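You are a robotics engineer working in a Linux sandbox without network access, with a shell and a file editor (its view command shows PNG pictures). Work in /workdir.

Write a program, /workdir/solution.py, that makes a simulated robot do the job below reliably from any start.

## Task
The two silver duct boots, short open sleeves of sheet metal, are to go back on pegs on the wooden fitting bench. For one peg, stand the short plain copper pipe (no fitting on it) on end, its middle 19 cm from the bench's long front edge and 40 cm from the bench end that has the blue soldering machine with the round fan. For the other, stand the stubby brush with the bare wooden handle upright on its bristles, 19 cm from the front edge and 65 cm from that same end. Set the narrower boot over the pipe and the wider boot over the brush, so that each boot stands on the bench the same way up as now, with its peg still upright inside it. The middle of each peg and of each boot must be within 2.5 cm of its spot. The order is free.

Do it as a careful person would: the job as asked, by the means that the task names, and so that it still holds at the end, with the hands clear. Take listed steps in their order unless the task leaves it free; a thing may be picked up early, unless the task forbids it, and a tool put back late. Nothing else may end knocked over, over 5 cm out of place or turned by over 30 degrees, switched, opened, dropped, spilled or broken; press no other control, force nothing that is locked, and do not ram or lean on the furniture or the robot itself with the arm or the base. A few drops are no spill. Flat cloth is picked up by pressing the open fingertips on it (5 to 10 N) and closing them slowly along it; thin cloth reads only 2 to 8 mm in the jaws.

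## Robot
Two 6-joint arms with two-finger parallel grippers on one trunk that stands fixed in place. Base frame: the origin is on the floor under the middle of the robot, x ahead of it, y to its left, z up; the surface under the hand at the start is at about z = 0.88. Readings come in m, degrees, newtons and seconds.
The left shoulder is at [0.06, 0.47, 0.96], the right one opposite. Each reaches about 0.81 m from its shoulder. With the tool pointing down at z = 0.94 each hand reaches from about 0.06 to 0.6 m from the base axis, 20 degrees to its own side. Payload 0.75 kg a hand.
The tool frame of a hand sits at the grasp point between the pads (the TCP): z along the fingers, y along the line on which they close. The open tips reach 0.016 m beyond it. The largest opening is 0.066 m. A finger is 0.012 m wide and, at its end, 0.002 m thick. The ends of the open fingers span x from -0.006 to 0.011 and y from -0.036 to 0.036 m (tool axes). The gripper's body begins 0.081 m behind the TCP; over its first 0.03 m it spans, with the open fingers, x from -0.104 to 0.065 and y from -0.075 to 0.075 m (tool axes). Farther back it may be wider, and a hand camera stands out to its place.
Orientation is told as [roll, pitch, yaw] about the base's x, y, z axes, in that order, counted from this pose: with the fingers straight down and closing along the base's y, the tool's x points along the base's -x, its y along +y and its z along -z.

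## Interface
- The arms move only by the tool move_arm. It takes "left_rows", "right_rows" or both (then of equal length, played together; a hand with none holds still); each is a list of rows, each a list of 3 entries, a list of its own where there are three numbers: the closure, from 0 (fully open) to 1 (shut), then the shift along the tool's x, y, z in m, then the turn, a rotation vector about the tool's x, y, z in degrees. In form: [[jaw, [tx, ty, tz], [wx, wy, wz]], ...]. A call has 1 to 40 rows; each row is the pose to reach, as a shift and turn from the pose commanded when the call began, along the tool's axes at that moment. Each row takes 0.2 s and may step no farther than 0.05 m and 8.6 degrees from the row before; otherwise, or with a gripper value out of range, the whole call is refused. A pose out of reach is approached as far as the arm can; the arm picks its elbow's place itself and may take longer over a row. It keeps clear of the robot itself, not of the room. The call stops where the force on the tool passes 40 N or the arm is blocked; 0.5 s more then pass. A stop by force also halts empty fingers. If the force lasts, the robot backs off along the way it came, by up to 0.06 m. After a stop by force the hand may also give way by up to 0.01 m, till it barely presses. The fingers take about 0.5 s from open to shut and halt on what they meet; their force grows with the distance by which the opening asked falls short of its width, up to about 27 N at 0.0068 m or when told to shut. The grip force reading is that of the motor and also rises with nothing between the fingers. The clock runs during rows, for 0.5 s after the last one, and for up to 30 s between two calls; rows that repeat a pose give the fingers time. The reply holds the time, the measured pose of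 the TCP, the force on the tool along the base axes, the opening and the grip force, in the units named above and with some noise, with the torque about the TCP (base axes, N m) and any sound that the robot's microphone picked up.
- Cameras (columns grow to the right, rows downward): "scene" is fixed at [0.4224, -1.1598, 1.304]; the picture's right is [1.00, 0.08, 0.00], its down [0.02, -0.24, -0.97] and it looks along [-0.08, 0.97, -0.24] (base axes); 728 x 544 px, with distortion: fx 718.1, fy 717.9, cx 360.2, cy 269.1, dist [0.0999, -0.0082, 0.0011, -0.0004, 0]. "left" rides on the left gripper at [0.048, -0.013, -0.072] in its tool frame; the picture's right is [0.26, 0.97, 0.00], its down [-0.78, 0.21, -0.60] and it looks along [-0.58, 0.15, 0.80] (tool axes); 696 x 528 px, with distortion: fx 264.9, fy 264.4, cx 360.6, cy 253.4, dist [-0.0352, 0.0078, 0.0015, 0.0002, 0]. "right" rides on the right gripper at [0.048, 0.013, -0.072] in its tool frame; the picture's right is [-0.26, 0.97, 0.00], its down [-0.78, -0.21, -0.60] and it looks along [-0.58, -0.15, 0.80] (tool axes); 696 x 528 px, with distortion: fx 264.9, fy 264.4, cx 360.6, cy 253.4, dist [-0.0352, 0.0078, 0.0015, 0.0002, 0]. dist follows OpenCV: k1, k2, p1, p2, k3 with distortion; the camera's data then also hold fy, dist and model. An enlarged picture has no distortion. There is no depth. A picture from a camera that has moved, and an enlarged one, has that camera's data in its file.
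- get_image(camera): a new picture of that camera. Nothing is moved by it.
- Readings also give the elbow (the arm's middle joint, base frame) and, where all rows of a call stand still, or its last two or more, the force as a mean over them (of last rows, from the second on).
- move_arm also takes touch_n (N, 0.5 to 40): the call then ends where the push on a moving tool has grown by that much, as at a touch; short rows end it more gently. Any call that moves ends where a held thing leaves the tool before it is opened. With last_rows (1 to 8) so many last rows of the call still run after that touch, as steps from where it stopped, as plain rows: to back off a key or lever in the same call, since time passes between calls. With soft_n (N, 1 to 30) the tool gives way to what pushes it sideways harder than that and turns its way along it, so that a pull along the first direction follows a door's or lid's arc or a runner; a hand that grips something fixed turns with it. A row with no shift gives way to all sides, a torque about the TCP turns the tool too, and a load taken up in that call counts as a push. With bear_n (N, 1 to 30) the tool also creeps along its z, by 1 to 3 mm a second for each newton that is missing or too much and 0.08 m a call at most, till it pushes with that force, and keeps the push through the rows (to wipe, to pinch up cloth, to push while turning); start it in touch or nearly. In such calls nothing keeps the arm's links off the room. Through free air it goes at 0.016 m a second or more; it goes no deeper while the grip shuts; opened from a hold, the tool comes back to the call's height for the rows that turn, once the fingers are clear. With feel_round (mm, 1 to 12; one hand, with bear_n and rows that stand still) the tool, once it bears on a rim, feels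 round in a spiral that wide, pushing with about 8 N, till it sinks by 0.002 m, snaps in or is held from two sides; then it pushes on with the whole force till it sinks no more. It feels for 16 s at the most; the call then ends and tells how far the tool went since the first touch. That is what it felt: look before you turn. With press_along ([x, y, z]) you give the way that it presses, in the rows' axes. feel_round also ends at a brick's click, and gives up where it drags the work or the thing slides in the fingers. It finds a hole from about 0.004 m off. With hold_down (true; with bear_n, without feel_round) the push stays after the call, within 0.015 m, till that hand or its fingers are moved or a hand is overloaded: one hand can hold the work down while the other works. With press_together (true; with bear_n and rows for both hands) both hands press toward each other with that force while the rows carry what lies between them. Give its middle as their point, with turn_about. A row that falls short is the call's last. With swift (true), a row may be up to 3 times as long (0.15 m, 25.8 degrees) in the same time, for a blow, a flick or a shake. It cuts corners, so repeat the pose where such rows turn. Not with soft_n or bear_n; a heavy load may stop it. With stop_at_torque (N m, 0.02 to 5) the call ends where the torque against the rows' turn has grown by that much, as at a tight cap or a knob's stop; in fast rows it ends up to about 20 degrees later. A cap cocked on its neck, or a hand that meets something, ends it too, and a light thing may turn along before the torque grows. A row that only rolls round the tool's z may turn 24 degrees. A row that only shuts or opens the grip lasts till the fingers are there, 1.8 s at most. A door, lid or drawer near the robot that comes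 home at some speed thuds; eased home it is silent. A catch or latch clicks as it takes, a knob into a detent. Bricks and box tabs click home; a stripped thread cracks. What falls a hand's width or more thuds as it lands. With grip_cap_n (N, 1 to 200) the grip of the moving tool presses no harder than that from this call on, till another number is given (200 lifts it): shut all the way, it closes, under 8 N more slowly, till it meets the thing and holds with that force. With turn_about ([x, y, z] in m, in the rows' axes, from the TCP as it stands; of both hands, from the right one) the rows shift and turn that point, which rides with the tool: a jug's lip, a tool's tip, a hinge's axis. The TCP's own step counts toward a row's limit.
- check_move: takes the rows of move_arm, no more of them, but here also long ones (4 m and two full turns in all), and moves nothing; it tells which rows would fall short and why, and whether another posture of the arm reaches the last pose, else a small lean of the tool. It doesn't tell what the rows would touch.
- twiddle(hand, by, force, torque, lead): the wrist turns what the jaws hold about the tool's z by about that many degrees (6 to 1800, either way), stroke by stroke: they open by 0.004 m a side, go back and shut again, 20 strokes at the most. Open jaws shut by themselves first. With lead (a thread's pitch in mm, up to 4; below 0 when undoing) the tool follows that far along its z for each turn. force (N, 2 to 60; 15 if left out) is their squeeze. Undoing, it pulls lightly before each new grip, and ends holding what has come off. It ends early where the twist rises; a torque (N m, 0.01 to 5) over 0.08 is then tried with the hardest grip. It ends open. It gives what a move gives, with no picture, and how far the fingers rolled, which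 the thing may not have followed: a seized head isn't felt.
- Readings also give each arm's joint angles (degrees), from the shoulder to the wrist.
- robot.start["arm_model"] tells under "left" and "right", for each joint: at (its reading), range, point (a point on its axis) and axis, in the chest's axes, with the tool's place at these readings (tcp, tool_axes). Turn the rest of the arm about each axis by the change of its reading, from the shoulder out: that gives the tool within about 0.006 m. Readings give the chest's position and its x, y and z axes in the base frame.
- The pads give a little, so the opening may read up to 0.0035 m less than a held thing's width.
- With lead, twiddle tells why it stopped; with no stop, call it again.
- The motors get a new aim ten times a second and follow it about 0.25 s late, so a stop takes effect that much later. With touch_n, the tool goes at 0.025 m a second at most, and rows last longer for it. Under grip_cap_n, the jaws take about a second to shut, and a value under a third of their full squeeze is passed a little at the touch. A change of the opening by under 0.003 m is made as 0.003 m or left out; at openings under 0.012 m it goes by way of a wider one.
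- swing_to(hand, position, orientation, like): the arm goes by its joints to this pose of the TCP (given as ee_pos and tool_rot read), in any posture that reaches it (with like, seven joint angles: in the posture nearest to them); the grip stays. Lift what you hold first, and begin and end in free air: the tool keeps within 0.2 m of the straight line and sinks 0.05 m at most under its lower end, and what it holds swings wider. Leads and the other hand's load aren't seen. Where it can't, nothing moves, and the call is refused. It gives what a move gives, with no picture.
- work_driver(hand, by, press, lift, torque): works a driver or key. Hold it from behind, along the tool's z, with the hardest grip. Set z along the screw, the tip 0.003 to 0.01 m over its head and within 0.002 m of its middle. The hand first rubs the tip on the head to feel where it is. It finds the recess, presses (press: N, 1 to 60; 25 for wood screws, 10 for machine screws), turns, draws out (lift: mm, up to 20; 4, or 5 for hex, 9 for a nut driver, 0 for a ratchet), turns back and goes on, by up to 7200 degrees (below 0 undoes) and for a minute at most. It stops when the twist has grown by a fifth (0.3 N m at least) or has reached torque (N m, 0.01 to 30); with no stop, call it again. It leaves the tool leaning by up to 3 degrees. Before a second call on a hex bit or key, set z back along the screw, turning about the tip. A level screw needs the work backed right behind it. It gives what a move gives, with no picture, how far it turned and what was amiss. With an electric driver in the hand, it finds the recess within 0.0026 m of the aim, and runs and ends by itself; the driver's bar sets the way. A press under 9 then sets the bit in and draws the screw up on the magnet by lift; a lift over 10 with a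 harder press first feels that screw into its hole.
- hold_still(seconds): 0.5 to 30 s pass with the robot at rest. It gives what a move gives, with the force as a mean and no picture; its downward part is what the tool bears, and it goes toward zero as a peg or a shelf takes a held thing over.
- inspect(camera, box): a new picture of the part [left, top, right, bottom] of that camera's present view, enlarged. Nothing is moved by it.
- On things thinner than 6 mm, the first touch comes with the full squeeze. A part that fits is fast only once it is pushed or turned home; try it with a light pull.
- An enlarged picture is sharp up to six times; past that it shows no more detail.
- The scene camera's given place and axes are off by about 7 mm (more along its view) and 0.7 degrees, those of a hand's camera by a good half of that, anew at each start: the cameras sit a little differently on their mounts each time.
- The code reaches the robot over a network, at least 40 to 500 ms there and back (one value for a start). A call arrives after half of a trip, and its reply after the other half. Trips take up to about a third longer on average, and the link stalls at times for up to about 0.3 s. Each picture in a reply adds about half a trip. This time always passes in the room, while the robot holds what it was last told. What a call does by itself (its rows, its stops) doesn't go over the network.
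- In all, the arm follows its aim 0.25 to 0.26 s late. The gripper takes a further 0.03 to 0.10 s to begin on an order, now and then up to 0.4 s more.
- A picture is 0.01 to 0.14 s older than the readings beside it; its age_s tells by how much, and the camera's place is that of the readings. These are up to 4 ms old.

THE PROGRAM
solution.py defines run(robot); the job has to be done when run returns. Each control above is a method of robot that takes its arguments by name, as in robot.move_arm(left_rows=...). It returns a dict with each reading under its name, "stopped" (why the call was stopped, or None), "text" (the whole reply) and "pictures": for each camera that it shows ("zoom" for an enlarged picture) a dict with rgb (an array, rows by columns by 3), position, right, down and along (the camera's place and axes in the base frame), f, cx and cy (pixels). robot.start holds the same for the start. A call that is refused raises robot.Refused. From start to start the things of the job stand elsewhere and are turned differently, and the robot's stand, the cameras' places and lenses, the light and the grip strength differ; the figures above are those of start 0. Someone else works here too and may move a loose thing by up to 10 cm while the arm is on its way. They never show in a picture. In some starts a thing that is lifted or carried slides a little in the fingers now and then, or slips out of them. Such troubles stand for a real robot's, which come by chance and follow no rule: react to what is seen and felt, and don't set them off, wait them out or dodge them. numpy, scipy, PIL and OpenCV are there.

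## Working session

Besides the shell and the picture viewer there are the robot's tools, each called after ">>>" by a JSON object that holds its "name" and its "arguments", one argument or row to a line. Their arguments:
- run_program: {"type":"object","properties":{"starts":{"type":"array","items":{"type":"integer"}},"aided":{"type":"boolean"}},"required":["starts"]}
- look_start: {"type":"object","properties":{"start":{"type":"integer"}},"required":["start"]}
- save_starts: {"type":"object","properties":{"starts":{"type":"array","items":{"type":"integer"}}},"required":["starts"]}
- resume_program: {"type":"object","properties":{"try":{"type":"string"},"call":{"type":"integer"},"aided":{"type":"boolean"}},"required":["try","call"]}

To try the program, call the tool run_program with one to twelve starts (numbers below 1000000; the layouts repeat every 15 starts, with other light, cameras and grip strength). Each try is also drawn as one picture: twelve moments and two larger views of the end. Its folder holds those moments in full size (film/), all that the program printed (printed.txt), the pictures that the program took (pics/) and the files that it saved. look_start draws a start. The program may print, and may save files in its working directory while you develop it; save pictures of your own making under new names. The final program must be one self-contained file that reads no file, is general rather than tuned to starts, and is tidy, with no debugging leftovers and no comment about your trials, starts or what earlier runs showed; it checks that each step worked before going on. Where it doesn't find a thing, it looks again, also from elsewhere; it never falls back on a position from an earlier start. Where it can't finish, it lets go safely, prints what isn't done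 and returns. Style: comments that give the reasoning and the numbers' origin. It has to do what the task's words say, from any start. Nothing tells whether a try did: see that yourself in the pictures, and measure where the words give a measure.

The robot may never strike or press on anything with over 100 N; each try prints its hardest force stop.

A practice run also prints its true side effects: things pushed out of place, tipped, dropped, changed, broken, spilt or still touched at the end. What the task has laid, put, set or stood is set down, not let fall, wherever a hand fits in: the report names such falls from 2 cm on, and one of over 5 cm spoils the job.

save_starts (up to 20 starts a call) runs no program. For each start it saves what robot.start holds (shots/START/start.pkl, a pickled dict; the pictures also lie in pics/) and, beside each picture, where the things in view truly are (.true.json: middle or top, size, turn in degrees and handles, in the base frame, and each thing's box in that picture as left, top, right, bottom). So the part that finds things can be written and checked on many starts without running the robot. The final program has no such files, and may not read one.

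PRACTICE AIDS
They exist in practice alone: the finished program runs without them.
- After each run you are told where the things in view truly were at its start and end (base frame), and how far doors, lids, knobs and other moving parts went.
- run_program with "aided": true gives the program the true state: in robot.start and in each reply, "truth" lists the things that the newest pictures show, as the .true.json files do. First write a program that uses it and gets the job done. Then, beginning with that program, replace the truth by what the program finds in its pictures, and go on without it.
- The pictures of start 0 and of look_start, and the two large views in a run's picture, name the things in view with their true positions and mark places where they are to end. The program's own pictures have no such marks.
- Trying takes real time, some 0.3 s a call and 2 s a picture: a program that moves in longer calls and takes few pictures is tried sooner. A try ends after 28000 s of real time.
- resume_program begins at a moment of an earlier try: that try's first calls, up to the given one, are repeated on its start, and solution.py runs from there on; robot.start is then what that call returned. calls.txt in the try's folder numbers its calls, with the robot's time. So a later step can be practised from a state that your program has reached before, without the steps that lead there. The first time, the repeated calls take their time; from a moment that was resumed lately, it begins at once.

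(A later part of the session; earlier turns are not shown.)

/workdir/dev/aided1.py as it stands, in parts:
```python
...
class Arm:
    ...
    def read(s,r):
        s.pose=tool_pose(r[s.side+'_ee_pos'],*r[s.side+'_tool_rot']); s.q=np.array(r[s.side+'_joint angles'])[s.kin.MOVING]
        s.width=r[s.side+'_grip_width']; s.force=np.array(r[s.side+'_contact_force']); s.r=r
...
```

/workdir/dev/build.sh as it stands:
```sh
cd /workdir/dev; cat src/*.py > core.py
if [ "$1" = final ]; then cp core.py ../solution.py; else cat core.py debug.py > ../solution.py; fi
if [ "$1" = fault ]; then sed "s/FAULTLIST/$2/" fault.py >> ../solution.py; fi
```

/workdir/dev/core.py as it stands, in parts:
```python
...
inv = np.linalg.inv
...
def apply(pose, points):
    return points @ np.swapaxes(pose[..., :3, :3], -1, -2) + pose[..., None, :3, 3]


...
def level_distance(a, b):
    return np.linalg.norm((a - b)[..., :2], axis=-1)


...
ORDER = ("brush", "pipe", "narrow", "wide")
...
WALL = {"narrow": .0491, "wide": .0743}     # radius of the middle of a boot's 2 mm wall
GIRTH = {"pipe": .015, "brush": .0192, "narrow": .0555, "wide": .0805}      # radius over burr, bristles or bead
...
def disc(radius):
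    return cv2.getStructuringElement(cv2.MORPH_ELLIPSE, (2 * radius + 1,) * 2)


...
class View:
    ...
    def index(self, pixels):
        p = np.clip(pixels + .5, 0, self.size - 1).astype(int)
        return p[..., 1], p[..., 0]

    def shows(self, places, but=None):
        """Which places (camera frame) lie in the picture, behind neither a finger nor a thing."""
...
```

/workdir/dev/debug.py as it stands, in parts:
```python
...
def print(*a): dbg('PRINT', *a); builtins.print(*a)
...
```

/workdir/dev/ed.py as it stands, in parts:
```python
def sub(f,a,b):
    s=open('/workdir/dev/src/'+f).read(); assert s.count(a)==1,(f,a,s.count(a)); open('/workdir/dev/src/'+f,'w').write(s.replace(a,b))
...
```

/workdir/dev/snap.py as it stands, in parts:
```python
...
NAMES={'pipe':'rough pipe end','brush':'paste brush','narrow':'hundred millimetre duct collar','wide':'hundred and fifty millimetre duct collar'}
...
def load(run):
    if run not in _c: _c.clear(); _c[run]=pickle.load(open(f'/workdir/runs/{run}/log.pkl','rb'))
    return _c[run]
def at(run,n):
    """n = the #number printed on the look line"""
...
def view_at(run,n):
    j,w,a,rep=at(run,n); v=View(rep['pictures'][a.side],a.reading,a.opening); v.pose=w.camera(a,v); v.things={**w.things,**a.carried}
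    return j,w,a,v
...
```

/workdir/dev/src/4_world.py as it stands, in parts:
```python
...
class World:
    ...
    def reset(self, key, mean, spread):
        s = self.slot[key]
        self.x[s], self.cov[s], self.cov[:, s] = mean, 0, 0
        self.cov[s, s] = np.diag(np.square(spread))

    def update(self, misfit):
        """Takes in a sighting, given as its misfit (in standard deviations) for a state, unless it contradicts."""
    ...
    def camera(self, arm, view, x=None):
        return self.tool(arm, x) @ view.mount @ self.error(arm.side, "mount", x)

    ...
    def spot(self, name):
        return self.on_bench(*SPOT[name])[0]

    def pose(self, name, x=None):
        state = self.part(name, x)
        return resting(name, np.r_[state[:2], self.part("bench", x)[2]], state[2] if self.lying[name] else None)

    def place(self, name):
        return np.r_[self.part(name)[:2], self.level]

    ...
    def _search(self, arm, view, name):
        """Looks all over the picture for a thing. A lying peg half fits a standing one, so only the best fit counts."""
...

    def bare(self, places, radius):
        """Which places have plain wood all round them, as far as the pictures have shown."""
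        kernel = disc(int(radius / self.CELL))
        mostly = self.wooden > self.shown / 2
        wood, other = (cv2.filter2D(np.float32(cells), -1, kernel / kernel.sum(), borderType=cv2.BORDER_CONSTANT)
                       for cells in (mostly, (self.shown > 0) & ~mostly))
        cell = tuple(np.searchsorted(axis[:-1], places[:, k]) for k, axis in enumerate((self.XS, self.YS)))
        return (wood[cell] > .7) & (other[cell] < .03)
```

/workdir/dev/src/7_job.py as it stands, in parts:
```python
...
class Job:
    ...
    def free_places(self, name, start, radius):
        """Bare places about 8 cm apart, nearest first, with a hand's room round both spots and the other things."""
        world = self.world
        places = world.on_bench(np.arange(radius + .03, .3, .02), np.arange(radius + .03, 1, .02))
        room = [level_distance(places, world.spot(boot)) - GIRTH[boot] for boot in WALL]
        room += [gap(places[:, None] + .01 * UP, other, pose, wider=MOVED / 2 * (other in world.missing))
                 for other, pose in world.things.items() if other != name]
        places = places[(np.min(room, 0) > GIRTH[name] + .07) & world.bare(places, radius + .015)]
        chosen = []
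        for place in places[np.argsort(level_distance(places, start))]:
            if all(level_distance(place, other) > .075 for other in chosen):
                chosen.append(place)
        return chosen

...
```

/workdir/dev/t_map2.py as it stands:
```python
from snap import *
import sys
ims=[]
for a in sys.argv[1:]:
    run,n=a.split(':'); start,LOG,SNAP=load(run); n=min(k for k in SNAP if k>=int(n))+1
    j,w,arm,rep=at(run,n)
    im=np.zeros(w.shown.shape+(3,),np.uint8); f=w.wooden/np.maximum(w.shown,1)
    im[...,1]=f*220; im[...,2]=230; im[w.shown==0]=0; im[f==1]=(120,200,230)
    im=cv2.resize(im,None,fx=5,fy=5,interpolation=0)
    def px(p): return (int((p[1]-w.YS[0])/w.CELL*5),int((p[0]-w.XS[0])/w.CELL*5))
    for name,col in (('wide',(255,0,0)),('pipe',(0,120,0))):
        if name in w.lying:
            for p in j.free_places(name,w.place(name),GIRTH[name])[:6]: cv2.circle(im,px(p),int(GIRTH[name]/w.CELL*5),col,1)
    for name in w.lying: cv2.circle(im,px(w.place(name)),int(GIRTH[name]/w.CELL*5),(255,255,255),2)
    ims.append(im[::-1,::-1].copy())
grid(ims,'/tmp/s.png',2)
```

View /tmp/s.png

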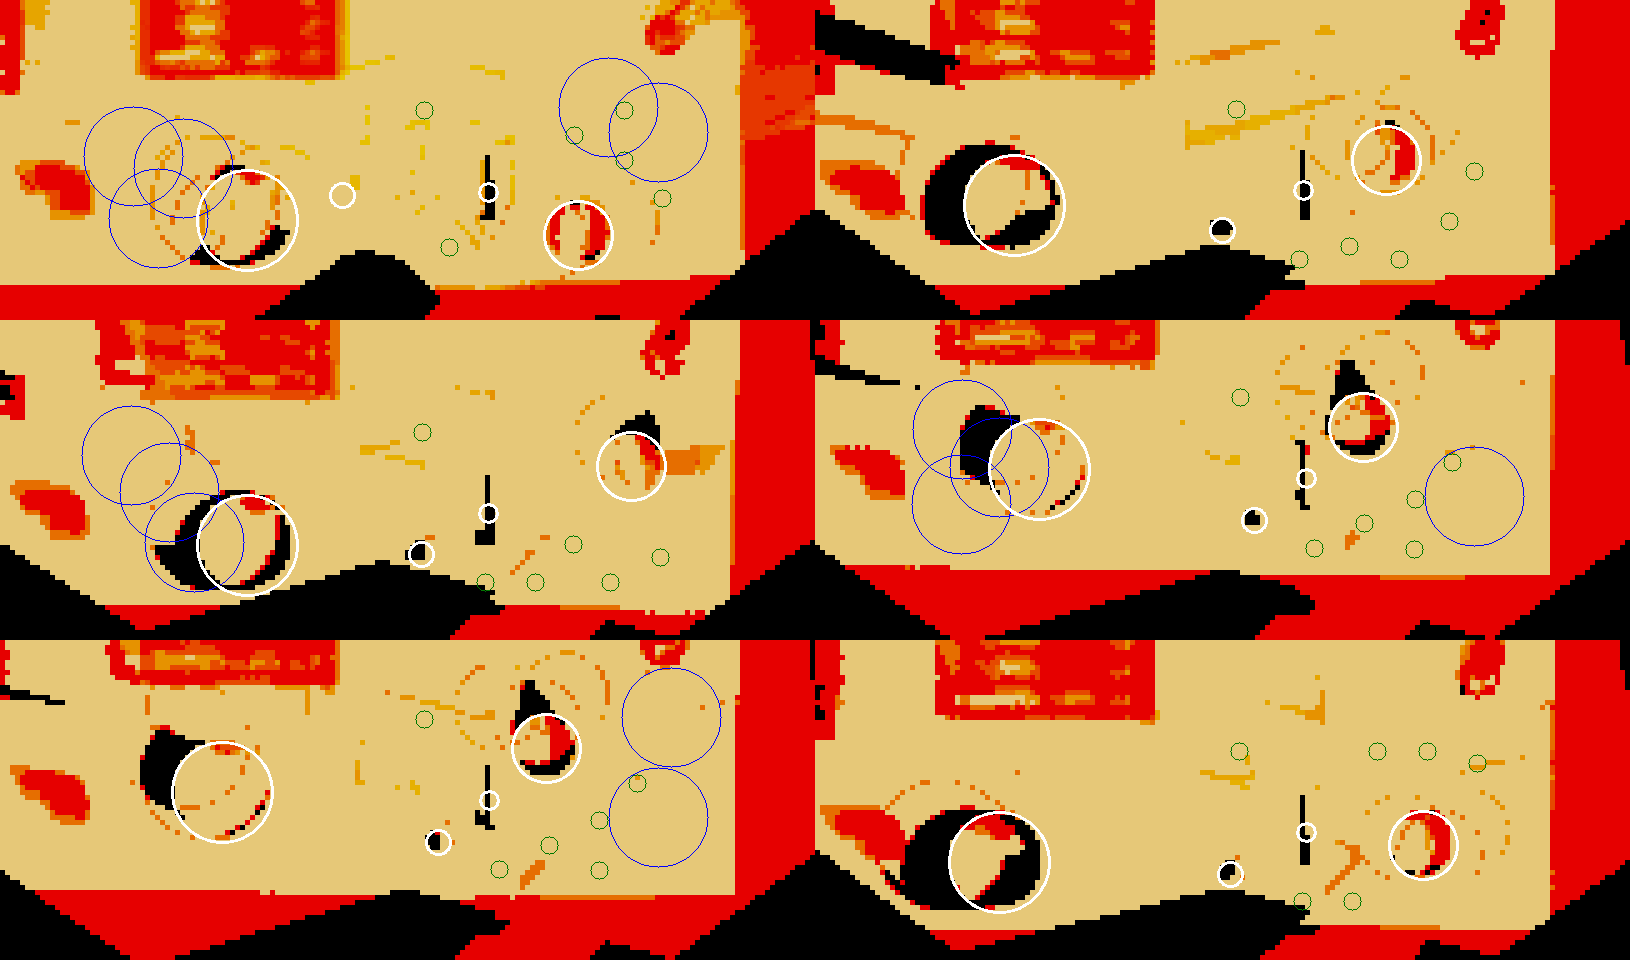

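```bash
cd /workdir/dev; python3 - <<'E'
from ed import *
s=open('src/4_world.py').read()
i=s.index('    def bare(')
s=s[:i]+'''    def bare(self, places, radius):
        """Which places have plain wood all round them: most of it seen, and nothing else but specks along outlines."""
        wood = np.uint8(self.wooden > self.shown / 2)
        clutter = cv2.medianBlur(np.uint8(self.shown > 0) - wood, 3)
        kernel = disc(round(radius / self.CELL))
        known = cv2.filter2D(np.float32(wood), -1, kernel / kernel.sum(), borderType=cv2.BORDER_CONSTANT) > .7
        cell = tuple(np.searchsorted(axis[:-1], places[:, k]) for k, axis in enumerate((self.XS, self.YS)))
        return (known & (cv2.dilate(clutter, kernel) == 0))[cell]
'''
open('src/4_world.py','w').write(s)
sub('src/7_job.py','''        room = [level_distance(places, world.spot(boot)) - GIRTH[boot] for boot in WALL]
''','''        room = [level_distance(places, world.spot(other)) - GIRTH[other] for other in ORDER if other != name]
''')
sub('src/7_job.py','world.bare(places, radius + .015)','world.bare(places, radius + .025)')
E
cat ed.py; sh build.sh; python3 t_map2.py 014_start70:35 014_start74:12 014_start72:12 014_start75:12 013_start60:12 013_start61:12; sed -n 57,140p ../runs/014_start74/out.txt | grep -v " mv " | cut -c1-200
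```

```text
def sub(f,a,b):
    s=open('/workdir/dev/src/'+f).read(); assert s.count(a)==1,(f,a,s.count(a)); open('/workdir/dev/src/'+f,'w').write(s.replace(a,b))
def between(f,a,b,new):
    s=open('/workdir/dev/src/'+f).read(); i=s.index(a); j=s.index(b,i) if b else len(s); open('/workdir/dev/src/'+f,'w').write(s[:i]+new+s[j:])
  62.6 #29 PRINT Trouble: the brush slipped out of the fingers
  62.6 #29 STEP recover
  65.7 #31 STEP survey
  72.0 #33       fit wide n=1 m0.25 q0.60 s0.40 t0.83/0.83 tilt0 [335. 283. 925.]
  72.0 #33       fit pipe n=1 m0.13 q0.37 s0.75 t0.51/0.51 tilt89 [ 361. -189.  877.]
  72.0 #33       fit pipe n=177 m-0.07 q0.11 s0.42 t0.50/0.50 tilt0 [ 352. -181.  938.]
  72.0 #33       fit pipe n=1200 m0.14 q0.35 s0.99 t0.57/0.57 tilt91 [562. 279. 892.]
  72.0 #33       fit pipe n=1 m0.12 q0.37 s0.73 t0.51/0.51 tilt89 [ 359. -185.  883.]
  72.0 #33       fit brush n=230 m-0.02 q0.16 s0.24 t0.55/0.66 tilt0 [527. 151. 919.]
  72.0 #33       fit brush n=1200 m0.17 q0.37 s0.99 t0.70/0.55 tilt94 [559. 291. 890.]
  72.0 #33       fit brush n=1 m-0.32 q0.04 s0.99 t0.14/0.14 tilt94 [335.  14. 895.]
  72.0 #33  look l edges [4, 3] bench [ 202.7 -577.1  877.8    0.2] | cam [ 213.   74. 1194.] wide [336.  283.8] e[ 2.   1.8 -2.2] t0/0 | MISSING brush pipe
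  72.0 #33 STEP park
  84.9 #36       fit pipe n=123 m-0.06 q0.08 s0.26 t0.66/0.66 tilt1 [ 317. -168.  927.]
  84.9 #36       fit pipe n=1200 m0.37 q0.74 s0.51 t0.84/0.84 tilt89 [ 358. -179.  892.]
  84.9 #36       fit pipe n=1 m0.37 q0.71 s0.52 t0.79/0.79 tilt90 [ 358. -179.  893.]
  84.9 #36       fit brush n=265 m-0.16 q0.08 s0.45 t0.28/0.27 tilt1 [ 323. -159.  918.]
  84.9 #36       fit brush n=1200 m0.14 q0.35 s0.99 t0.61/0.55 tilt96 [546. 151. 891.]
  84.9 #36       fit brush n=1 m-0.30 q0.10 s0.99 t0.24/0.11 tilt94 [324.  24. 897.]
  84.9 #36  look r edges [5, 3] bench [ 202.7 -577.2  877.8    0.3] | cam [ 243.  -94. 1183.] MISSING brush pipe
  84.9 #36 STEP park
  97.4 #39       fit pipe n=165 m-0.02 q0.15 s0.09 t0.55/0.55 tilt1 [ 352. -190.  933.]
  97.4 #39       fit pipe n=1200 m0.19 q0.46 s0.99 t0.40/0.40 tilt90 [633. 221. 910.]
  97.4 #39       fit pipe n=1 m0.10 q0.33 s0.60 t0.59/0.59 tilt89 [ 358. -181.  887.]
  97.4 #39       fit brush n=258 m-0.01 q0.19 s0.25 t0.55/0.55 tilt2 [ 334. -160.  920.]
  97.4 #39       fit brush n=1200 m0.12 q0.39 s0.40 t0.69/0.55 tilt95 [278.  85. 892.]
  97.4 #39       fit brush n=1 m-0.32 q0.05 s0.99 t0.14/0.14 tilt94 [329.  12. 890.]
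  97.4 #39  look l edges [6, 3] bench [ 202.7 -577.2  877.8    0.3] | cam [ 247.  103. 1180.] MISSING brush pipe
  97.4 #39 STEP park
 108.4 #42       fit narrow n=1 m0.31 q0.58 s0.68 t0.86/0.86 tilt1 [ 408. -313.  920.]
 108.4 #42       fit pipe n=106 m0.28 q0.49 s0.99 t0.55/0.55 tilt1 [ 364. -174.  922.]
 108.4 #42       fit pipe n=1200 m0.42 q0.63 s0.99 t0.66/0.66 tilt88 [ 356. -179.  895.]
 108.4 #42       fit pipe n=1 m0.41 q0.62 s0.99 t0.63/0.63 tilt89 [ 356. -179.  895.]
 108.4 #42       fit brush n=158 m0.07 q0.42 s0.80 t0.82/0.24 tilt2 [ 379. -178.  905.]
 108.4 #42       fit brush n=1200 m0.16 q0.43 s0.58 t0.55/0.55 tilt94 [ 379. -180.  877.]
 108.4 #42       fit brush n=1 m-0.24 q0.10 s0.77 t0.32/0.21 tilt94 [318.  23. 901.]
 108.4 #42  look r edges [7, 4] bench [ 203.2 -577.3  877.7    0.8] | cam [ 269. -180. 1204.] narrow [ 406.9 -311.7] e[ 1.9  0.3 -2.3] t0/0 | pipeL [ 356.7 -179.6] e[ 1.7  0.4 -1.9] t90/90 | MISSING b
 115.6 #44       fit narrow n=1 m0.34 q0.54 s0.99 t0.91/0.91 tilt1 [ 407. -311.  921.]
 115.6 #44       fit brush n=238 m-0.01 q0.24 s0.39 t0.41/0.55 tilt1 [ 389. -246.  909.]
 115.6 #44       fit brush n=1200 m0.13 q0.41 s0.43 t0.60/0.55 tilt93 [ 365. -196.  909.]
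 115.6 #44       fit brush n=1 m-0.00 q0.00 s0.00 t0.55/0.55 tilt94 [331.   5. 893.]
 115.6 #44  look r edges [8, 5] bench [ 202.7 -577.5  877.7    0.2] | cam [ 327. -460. 1205.] narrow [ 406.7 -311.8] e[ 1.7  0.2 -2.3] t0/0 | MISSING brush
 121.5 #46       fit narrow n=1 m0.41 q0.61 s0.99 t0.91/0.91 tilt0 [ 407. -311.  920.]
 121.5 #46       fit brush n=107 m-0.07 q0.23 s0.40 t0.84/0.26 tilt5 [ 377. -174.  914.]
 121.5 #46       fit brush n=1200 m0.16 q0.49 s0.35 t0.55/0.55 tilt94 [ 370. -185.  900.]
 121.5 #46       fit brush n=1 m-0.00 q0.00 s0.00 t0.55/0.55 tilt94 [331.   5. 893.]
 121.5 #46  look r edges [8, 6] bench [ 203.2 -578.   877.6    0.7] | cam [ 381. -301. 1209.] narrow [ 407.1 -311.7] e[ 2.1  0.3 -2.4] t0/0 | MISSING brush
 121.5 #46 STEP park
 130.7 #49       fit wide n=1 m0.34 q0.57 s0.82 t0.80/0.80 tilt0 [337. 283. 924.]
 130.7 #49       fit pipe n=1 m0.41 q0.66 s0.80 t0.78/0.78 tilt90 [ 358. -178.  894.]
 130.7 #49       fit brush n=346 m0.01 q0.21 s0.91 t0.56/0.77 tilt2 [534. 243. 913.]
 130.7 #49       fit brush n=1200 m0.09 q0.29 s0.99 t0.64/0.82 tilt94 [556. 154. 889.]
 130.7 #49       fit brush n=1 m-0.32 q0.06 s0.99 t0.14/0.14 tilt95 [339.  19. 894.]
 130.7 #49  look l edges [8, 6] bench [ 203.  -578.   877.6    0.3] | cam [ 244.   98. 1199.] pipeL [ 357.5 -179.7] e[ 2.5  0.3 -2. ] t90/90 | wide [336.3 283.7] e[ 2.3  1.7 -2.4] t0/0 | MISSING brush
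 135.6 #51       fit wide n=1 m0.35 q0.67 s0.56 t0.86/0.86 tilt1 [335. 282. 923.]
 135.6 #51       fit brush n=212 m-0.02 q0.21 s0.15 t0.55/0.55 tilt3 [565.  96. 910.]
 135.6 #51       fit brush n=1200 m0.10 q0.32 s0.84 t0.72/0.55 tilt94 [521. 579. 912.]
 135.6 #51       fit brush n=1 m-0.00 q0.00 s0.00 t0.55/0.55 tilt94 [331.   5. 893.]
 135.6 #51  look l edges [8, 6] bench [ 203.1 -578.2  877.6    0. ] | cam [ 357.  197. 1194.] wide [336.3 283. ] e[ 2.3  1.  -2.4] t0/0 | MISSING brush
 140.6 #53       fit wide n=1 m0.30 q0.56 s0.69 t0.79/0.79 tilt0 [337. 280. 922.]
 140.6 #53       fit brush n=110 m-0.05 q0.19 s0.99 t0.48/0.60 tilt3 [561. 570. 923.]
 140.6 #53       fit brush n=1200 m0.09 q0.31 s0.99 t0.54/0.55 tilt94 [529. 601. 888.]
 140.6 #53       fit brush n=1 m-0.00 q0.00 s0.00 t0.55/0.55 tilt94 [331.   5. 894.]
 140.6 #53  look l edges [9, 6] bench [ 203.4 -578.5  877.9   -0.3] | cam [ 274.  331. 1208.] wide [336.9 282.1] e[ 2.9  0.1 -2.1] t0/0 | MISSING brush
 140.6 #53 STEP park
 150.6 #56       fit pipe n=1 m0.43 q0.63 s0.99 t0.79/0.79 tilt89 [ 359. -180.  893.]
 150.6 #56       fit narrow n=1 m0.43 q0.64 s0.99 t0.91/0.91 tilt0 [ 410. -315.  920.]Traceback (most recent call last):
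  File "<stdin>", line 14, in <module>
  File "/workdir/dev/ed.py", line 2, in sub
    s=open('/workdir/dev/src/'+f).read(); assert s.count(a)==1,(f,a,s.count(a)); open('/workdir/dev/src/'+f,'w').write(s.replace(a,b))
      ~~~~^^^^^^^^^^^^^^^^^^^^^^^
FileNotFoundError: [Errno 2] No such file or directory: '/workdir/dev/src/src/7_job.py'
```

View /tmp/s.png

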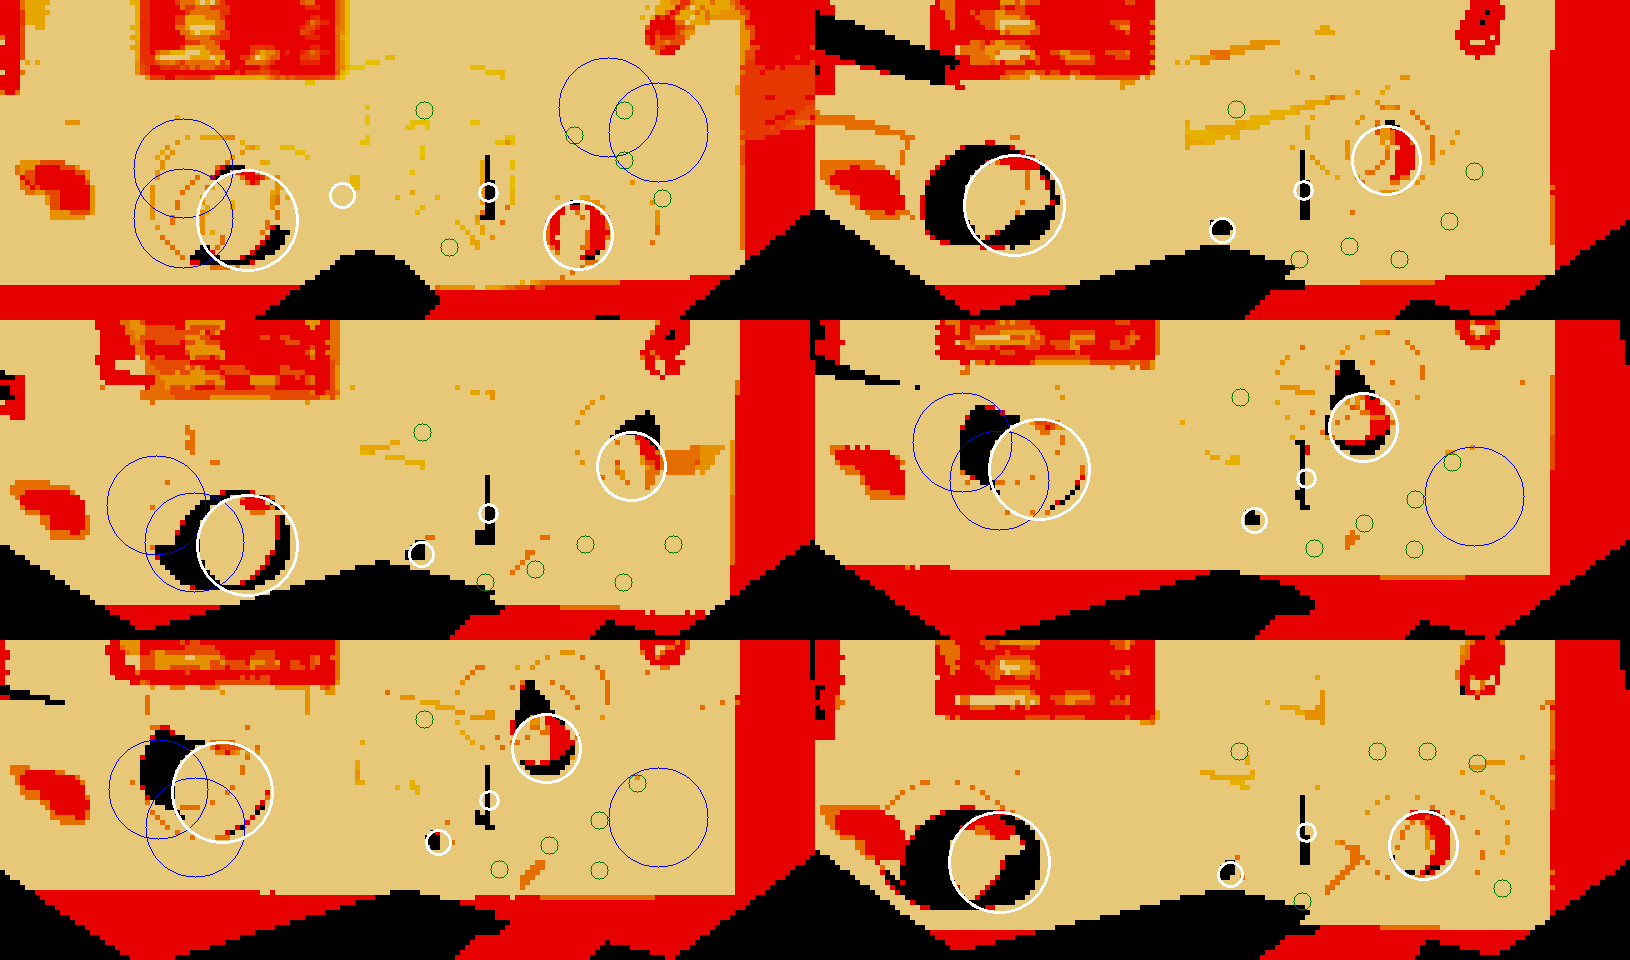

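```bash
cd /workdir/dev; python3 - <<'E'
from ed import *
sub('7_job.py','''        room = [level_distance(places, world.spot(boot)) - GIRTH[boot] for boot in WALL]
''','''        room = [level_distance(places, world.spot(other)) - GIRTH[other] for other in ORDER if other != name]
''')
sub('7_job.py','world.bare(places, radius + .015)','world.bare(places, radius + .025)')
E
sh build.sh; sed -n 528,560p ../runs/014_start74/out.txt | grep -v " mv " | cut -c1-250; grep " look " ../runs/014_start74/out.txt | awk '{print $2,$4,$0}' | sed 's/edges.*cam/cam/' | cut -c1-60 | sed -n 8,62p | awk '{printf "%s %s %s %s %s %s; ", $1,$2,$8,$9,$10,$11}'; python3 snap.py 014_start74 33,39,49,190 raw
```

```text
 555.8 #187       fit brush n=351 m-0.02 q0.19 s0.99 t0.55/0.54 tilt1 [533. 294. 920.]
 555.8 #187       fit brush n=1200 m0.24 q0.48 s0.88 t0.76/0.49 tilt95 [306.  57. 894.]
 555.8 #187       fit brush n=1 m-0.06 q0.14 s0.25 t0.55/0.55 tilt94 [356.  -3. 906.]
 555.8 #187  look l edges [18, 30] bench [ 204.6 -578.5  877.6   -0.7] | cam [ 275.  367. 1208.] wide [338.7 281.3] e[ 4.7 -0.7 -2.4] t0/0 | MISSING brush
 555.8 #187 STEP park
 564.0 #190       fit pipe n=1 m0.40 q0.60 s0.97 t0.87/0.87 tilt89 [ 359. -179.  894.]
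 564.0 #190       fit wide n=1 m0.19 q0.58 s0.26 t0.66/0.66 tilt0 [338. 280. 925.]
 564.0 #190       fit narrow n=1 m0.32 q0.60 s0.63 t0.86/0.86 tilt0 [ 410. -312.  923.]
 564.0 #190       fit brush n=267 m-0.07 q0.22 s0.45 t0.23/0.78 tilt1 [ 391. -278.  929.]
 564.0 #190       fit brush n=1200 m0.13 q0.34 s0.99 t0.76/0.64 tilt92 [307.  60. 891.]
 564.0 #190       fit brush n=1 m-0.27 q0.13 s0.99 t0.14/0.14 tilt94 [342.  26. 904.]
 564.0 #190  look r edges [18, 30] bench [ 204.6 -578.5  877.7   -0.8] | cam [ 211.  -58. 1191.] brushL [305.8  58.6] e[ 4.8 -0.4 -2.5] t94/94 | narrow [ 409.1 -312.3] e[ 4.1 -0.3 -2.3] t0/0 | pipeL [ 359.8 -180.3] e[ 4.8 -0.3 -1.9] t90/90 | wide [33
 564.0 #190 PLAN brush -> brush [395.  71. 878.] 24 cost 1.4 left open 0.066 q [  65.   10.  115.  -22.   29. -142.] lean 29
 564.0 #190 STEP park
 583.1 #194       fit brush n=1 m0.11 q0.45 s0.96 t0.67/0.21 tilt94 [306.  57. 892.]
 583.1 #194  look l edges [19, 30] bench [ 204.6 -578.5  877.8   -0.9] | cam [ 252.  110. 1067.] brushL [305.7  58.1] e[ 4.7 -0.9 -2.4] t94/94 |
 596.4 #197       fit wide n=1 m0.45 q0.65 s0.99 t0.91/0.91 tilt0 [339. 282. 921.]
 596.4 #197  look l edges [19, 30] bench [ 204.6 -578.5  877.7   -0.9] | cam [ 291.  280. 1207.] wide [338.9 281.3] e[ 4.9 -0.7 -2.3] t0/0 |
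 611.2 #201       fit brush n=1 m0.14 q0.38 s0.91 t0.67/0.47 tilt94 [306.  58. 898.]
 611.2 #201  look l edges [19, 30] bench [ 204.6 -578.5  878.    -0.9] | cam [ 270.   90. 1024.] brushL [305.8  58.1] e[ 4.8 -0.9 -2.2] t94/94 |
 613.0 #202    jaw 0.066 0.066
 617.7 #205    jaw 0 0.0226
 617.7 #205 STEP set_down
#25 l [ 260. 6. 1043.]; #33 l [ 213. 74. 1194.]; #36 r [ 243. -94. 1183.]; #39 l [ 247. 103. 1180.]; #42 r [ 269. -180. 1204.]; #44 r [ 327. -460. 1205.]; #46 r [ 381. -301. 1209.]; #49 l [ 244. 98. 1199.]; #51 l [ 357. 197. 1194.]; #53 l [ 274. 331. 1208.]; #56 r [ 222. -93. 1193.]; #58 r [ 276. -520. 1205.]; #60 r [ 429. -386. 1199.]; #62 r [ 333. -75. 1156.]; #65 l [ 429. 268. 1204.]; #67 l [ 274. 370. 1209.]; #70 r [ 210. -58. 1187.]; #72 r [ 276. -483. 1205.]; #74 r [ 429. -318. 1198.]; #77 l [ 330. 76. 1154.]; #79 l [ 431. 332. 1198.]; #82 r [ 270. -179. 1207.]; #84 r [ 326. -462. 1207.]; #86 r [ 381. -301. 1209.]; #89 l [ 240. 97. 1203.]; #91 l [ 354. 198. 1198.]; #93 l [ 274. 332. 1209.]; #96 r [ 221. -94. 1192.]; #98 r [ 275. -521. 1204.]; #100 r [ 427. -383. 1200.]; #102 r [ 333. -75. 1155.]; #105 l [ 427. 267. 1203.]; #107 l [ 275. 369. 1208.]; #110 r [ 212. -56. 1190.]; #112 r [ 274. -483. 1207.]; #114 r [ 429. -316. 1199.]; #117 l [ 332. 76. 1154.]; #119 l [ 432. 330. 1195.]; #122 r [ 269. -180. 1207.]; #124 r [ 326. -460. 1206.]; #126 r [ 382. -301. 1209.]; #129 l [ 238. 99. 1202.]; #131 l [ 355. 199. 1199.]; #133 l [ 275. 331. 1210.]; #136 r [ 222. -92. 1192.]; #138 r [ 275. -522. 1205.]; #140 r [ 430. -384. 1201.]; #142 r [ 333. -74. 1153.]; #145 l [ 425. 269. 1203.]; #147 l [ 276. 368. 1208.]; #150 r [ 213. -61. 1188.]; #152 r [ 276. -480. 1206.]; #154 r [ 430. -318. 1198.]; #157 l [ 333. 78. 1153.]; #159 l [ 433. 331. 1197.]; 
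```

View /tmp/s.png

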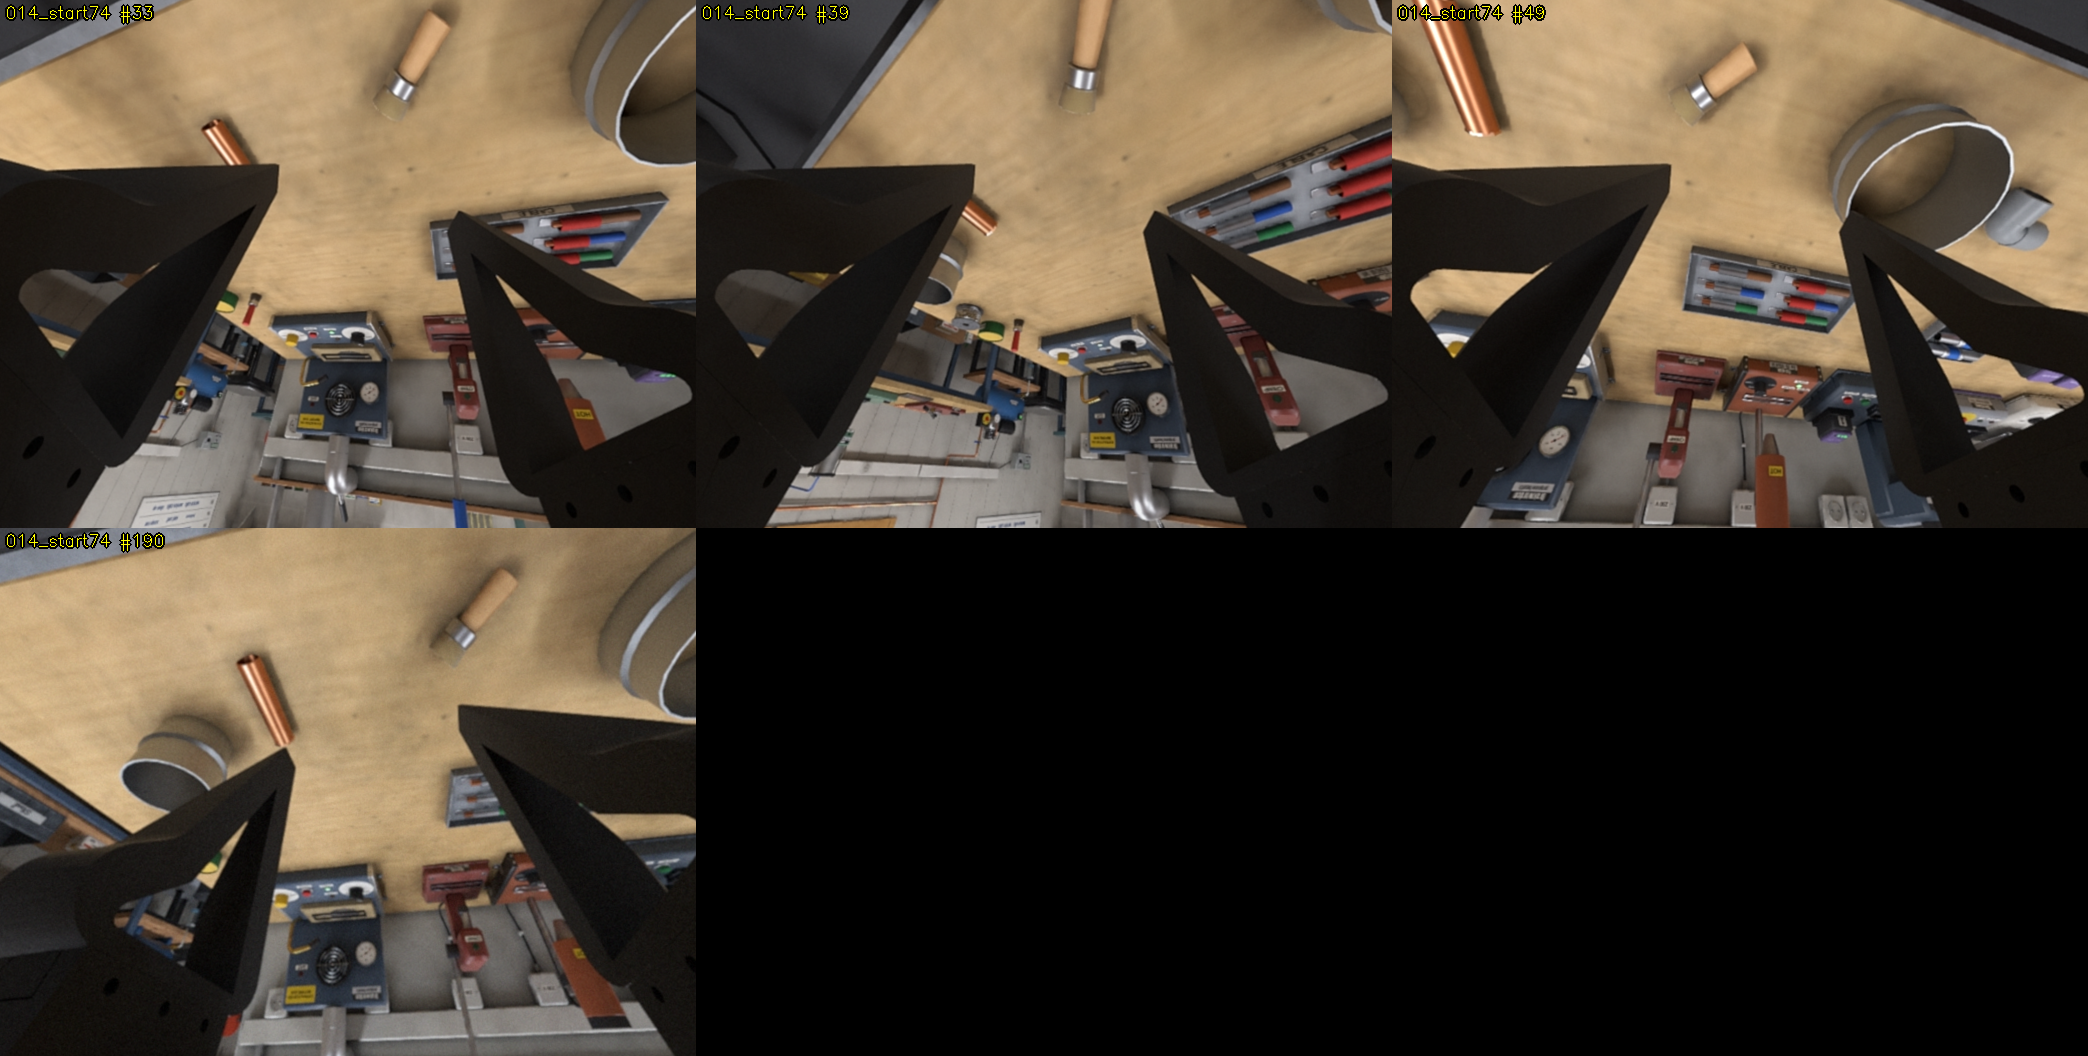

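```bash
cd /workdir/dev; cat t_lying.py; cat offline.py; cat replay.py; cat health.py
```

```text
from offline import *
j,w=setup(0)
for name in ('brush','pipe'):
  for c in (0,1):
    w.reset('bench',(*(CORNER[c]-w.MID),0),(.01,)*4); spot=w.spot(name)
    print(name,spot, 'direct cost / stand-in-place cost by heading 0,30..')
    for d in ((0,0),(-.1,0),(.08,0),(0,.1),(0,-.1),(-.08,-.15)):
        p=spot+[*d,0]; row=[]
        for h in np.radians(np.arange(0,360 if name=='brush' else 180,30)):
            T={name:resting(name,p,np.array(h))}
            a=best_grasp(j.arms,name,spot,T,[]); row.append(f'{min(a.cost,99):3.0f}{a.arm.side[0]}')
        print(d,*row)
import pickle,time,json,glob
from core import *
np.set_printoptions(suppress=True,linewidth=200,precision=1)
from data import CORNER,NAMES,tpose
class R: pass
def setup(s):
    r=R(); r.start=pickle.load(open(f'/workdir/shots/{s}/start.pkl','rb'))
    j=Job(r); w=j.world; w.reset('bench',(*(CORNER[s]-w.MID),0),(.01,)*4)
    for f in glob.glob(f'/workdir/shots/{s}/pics/*.true.json'):
        d=json.load(open(f)); d=d if isinstance(d,list) else d.get('things',d)
        for t in d:
            for n,full in NAMES.items():
                if t['name']==full: w.put(n,tpose(n,t))
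    w.bare=lambda p,r: np.ones(len(p),bool)
    return j,w
"""dev: run the real filter over chosen recorded looks of the calibration survey"""
from snap import *
import sys
D=pickle.load(open('ds.pkl','rb'))
def replay(s,idx):
    run=f'009_start{s}'; start,LOG,SNAP=load(run); ks=sorted(SNAP); r=R(); r.start=start; j=Job(r); w=j.world; seen=[]
    for i in idx:
        _,_,b,rep=at(run,ks[i]+1); a=[a for a in j.arms if a.side==b.side][0]; a.q,a.reading,a.opening=b.q,b.reading,b.opening
        r.get_image=lambda camera: rep; e0=list(w.edges_seen); got=a.look()
        seen.append(''.join(sorted(n[0] for n in got))+''.join('FE'[k] for k in (0,1) if w.edges_seen[k]>e0[k]) or '-')
    d=D[s]; e=[(apply(inv(w.bench()),middle(n,w.pose(n))[None])[0]-(middle(n,d['truth'][n])-d['corner']))[:2]*1000 if n in w.lying else np.full(2,np.nan) for n in ('pipe','brush','wide')]
    return np.r_[np.concatenate(e),(w.level-.88)*1000,w.part('bench')[3]*1000],seen,w
if __name__=='__main__':
    idx=eval(sys.argv[1]); E=[]
    for s in D:
        e,seen,w=replay(s,idx); E.append(e); print(s,e.round(),*seen,*w.missing,flush=True)
    E=np.array(E); print(idx,'rms',np.sqrt(np.nanmean(E**2,0)).round(1),'mean',np.nanmean(E,0).round(1))
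import pickle,glob,sys,re,numpy as np
from data import NAMES
np.set_printoptions(suppress=True,linewidth=200,precision=0)
for run in sorted(sum((glob.glob(f'/workdir/runs/{p}*') for p in sys.argv[1:]),[])):
    start,LOG,SNAP=pickle.load(open(run+'/log.pkl','rb')); txt=open(run+'/out.txt').read().split('\n')
    tr={}; ev=[]; load={}; cur=None; last={}
    marks={int(l.split()[1][1:]):l for l in txt if ' jaw ' in l}
    F=0; free=True; held=None
    plans=[(int(l.split()[1][1:]),l.split()[5]) for l in txt if ' PLAN ' in l]
    for i,(k,kw,r) in enumerate(LOG,1):
        s=SNAP.get(i-1); 
        if k=='move_arm':
            side='left' if 'left_rows' in kw else 'right'; f=np.linalg.norm(r[side+'_contact_force'])
            if f>F: F,Fi=f,i
        if s is None: continue
        for t in r.get('truth',[]):
            for n,full in NAMES.items():
                if t['name']!=full: continue
                c=np.array(t['centre'])
                if n in tr and s['load']!=n:
                    d=np.linalg.norm(c-tr[n][0])*1000
                    if d>(2.5 if not tr[n][2] else 4) or abs(t['tilt']-tr[n][1])>5: ev.append(f"#{i} {n} {'release' if tr[n][2] else 'moved'} {(c-tr[n][0])*1000} t{tr[n][1]}>{t['tilt']}")
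                tr[n]=(c,t['tilt'],s['load']==n)
    errs=[(np.linalg.norm(np.array(m.group(2).split(),float)),m.group(1),l.split()[1]) for l in txt if ' look ' in l for m in re.finditer(r'(\w+) (?:\[[^\]]*\] )?e\[([^\]]*)\]',l) if int(l.split()[1][1:])>12]
    miss=[l.split()[1]+':'+l.split('MISSING')[1] for l in txt if 'MISSING' in l and int(l.split()[1][1:])>12 and 'HELD' in l or 'MISSING' in l and int(l.split()[1][1:])>12]
    print(run.split('/')[-1],f'Fmax {F:.0f}@{Fi}','worst',[(round(e),n,c) for e,n,c in sorted(errs)[::-1][:2]],'gate',sum('gate' in l for l in txt),'plans',''.join(p[0] for _,p in plans),'miss',*miss)
    for e in ev: print('     ',e)
```

```bash
cd /workdir/dev; nproc; free -g | head -2; cat > t_search.py <<'E'
"""dev: forget a peg at each recorded look and see whether the search finds it"""
import os; os.environ['OMP_NUM_THREADS']=os.environ['OPENBLAS_NUM_THREADS']='1'
from snap import *
import sys, multiprocessing as mp, collections
cv2.setNumThreads(1)
def work(run):
    start,LOG,SNAP=load(run); out=[]; true={}
    for k in sorted(SNAP):
        s=SNAP[k]; n=k+1
        tr={nm:t for t in LOG[k][2].get('truth',[]) for nm,f in NAMES.items() if t['name']==f}
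        true.update(tr)
        if n<9 or s['load'] or (k*7)%STRIDE: continue
        j,w,a,v=view_at(run,n)
        if v.pose[2,3]<1.12: continue
        for name in ('pipe','brush'):
            if name not in true: continue
            j,w,a,_=at(run,n); w.reset((a.side,'play'),0,w.PLAY)
            w.lying.pop(name,None); w.missing.add(name); v.pose=w.camera(a,v); v.things=w.present
            c=np.array(true[name]['centre']); ly=true[name]['tilt']>45
            vis=v.shows(apply(inv(v.pose),c+np.array([[0,0,0],[.03,0,0],[-.03,0,0],[0,.03,0],[0,-.03,0],[0,0,.03]]))).all() and np.linalg.norm(c-v.pose[:3,3])<.42 and c[2]>.87
            if w._search(a,v,name):
                d=level_distance(w.place(name),c); res='ok' if d<.015 and w.lying[name]==ly else 'FALSE'
                if res=='FALSE': print(run,n,name,'false',(w.place(name)*1000).round(),w.lying[name],(c*1000).round(),ly,flush=True)
            else: res='miss' if vis else 'hidden'
            out.append((name,'lying' if ly else 'standing',res,run,n))
    return out
STRIDE=int(sys.argv[1])
runs=sorted(r.split('/')[-1] for p in sys.argv[2:] for r in glob.glob(f'/workdir/runs/{p}*'))
with mp.Pool(int(os.environ.get('NP',4))) as p: R=sum(p.map(work,runs,1),[])
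for k,v in sorted(collections.Counter(r[:3] for r in R).items()): print(k,v)
print([r[0][0]+r[1][0]+r[3][9:]+':'+str(r[4]) for r in R if r[2]=='miss'])
E
time python3 t_search.py 1 014 013_start60 013_start62 013_start63
```

```text
2
               total        used        free      shared  buff/cache   available
Mem:               3           0           3           0           0           3
014_start67 103 pipe false [ 380. -311.  878.] False [ 379. -306.  895.] True
014_start70 10 pipe false [ 333. -187.  879.] True [ 355. -180.  893.] True
014_start71 10 pipe false [ 389. -177.  878.] True [ 405. -180.  893.] True
014_start72 10 pipe false [ 341. -207.  880.] True [ 355. -180.  893.] True
014_start72 86 pipe false [ 388. -174.  879.] False [ 388. -175.  935.] True
014_start72 116 pipe false [ 389. -175.  879.] False [ 388. -175.  935.] True
014_start73 10 pipe false [ 398. -222.  878.] True [ 405. -180.  893.] True
014_start72 167 pipe false [ 389. -175.  879.] False [ 388. -175.  935.] True
014_start73 10 brush false [351. -81. 880.] False [359. -63. 922.] False
014_start74 10 pipe false [ 343. -165.  878.] True [ 355. -180.  893.] True
014_start73 72 pipe false [ 439. -179.  881.] False [ 438. -181.  935.] True
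014_start73 74 pipe false [ 440. -178.  881.] False [ 438. -181.  935.] True
014_start73 91 pipe false [ 487. -158.  880.] False [ 511. -134.  897.] True
014_start73 99 pipe false [ 484. -160.  880.] False [ 511. -134.  897.] True
014_start73 139 pipe false [ 485. -159.  881.] False [ 511. -134.  897.] True
014_start73 179 pipe false [ 485. -159.  880.] False [ 511. -134.  897.] True
014_start75 73 pipe false [ 440. -180.  877.] False [ 440. -181.  936.] True
014_start75 75 pipe false [ 439. -181.  877.] False [ 440. -181.  936.] True
014_start75 102 pipe false [ 440. -181.  878.] False [ 440. -181.  936.] True
014_start75 162 pipe false [ 440. -180.  878.] False [ 440. -181.  936.] True
014_start74 255 pipe false [ 397. -180.  878.] False [ 392. -179.  935.] True
014_start74 286 pipe false [ 394. -180.  878.] False [ 392. -179.  935.] True
014_start74 317 pipe false [ 395. -179.  878.] False [ 392. -179.  935.] True
014_start74 320 pipe false [ 393. -180.  878.] False [ 392. -179.  935.] True
Still running in the background as job /tmp/bash_jobs.1000/9dd3711ed5b7 (pid 13267).
```

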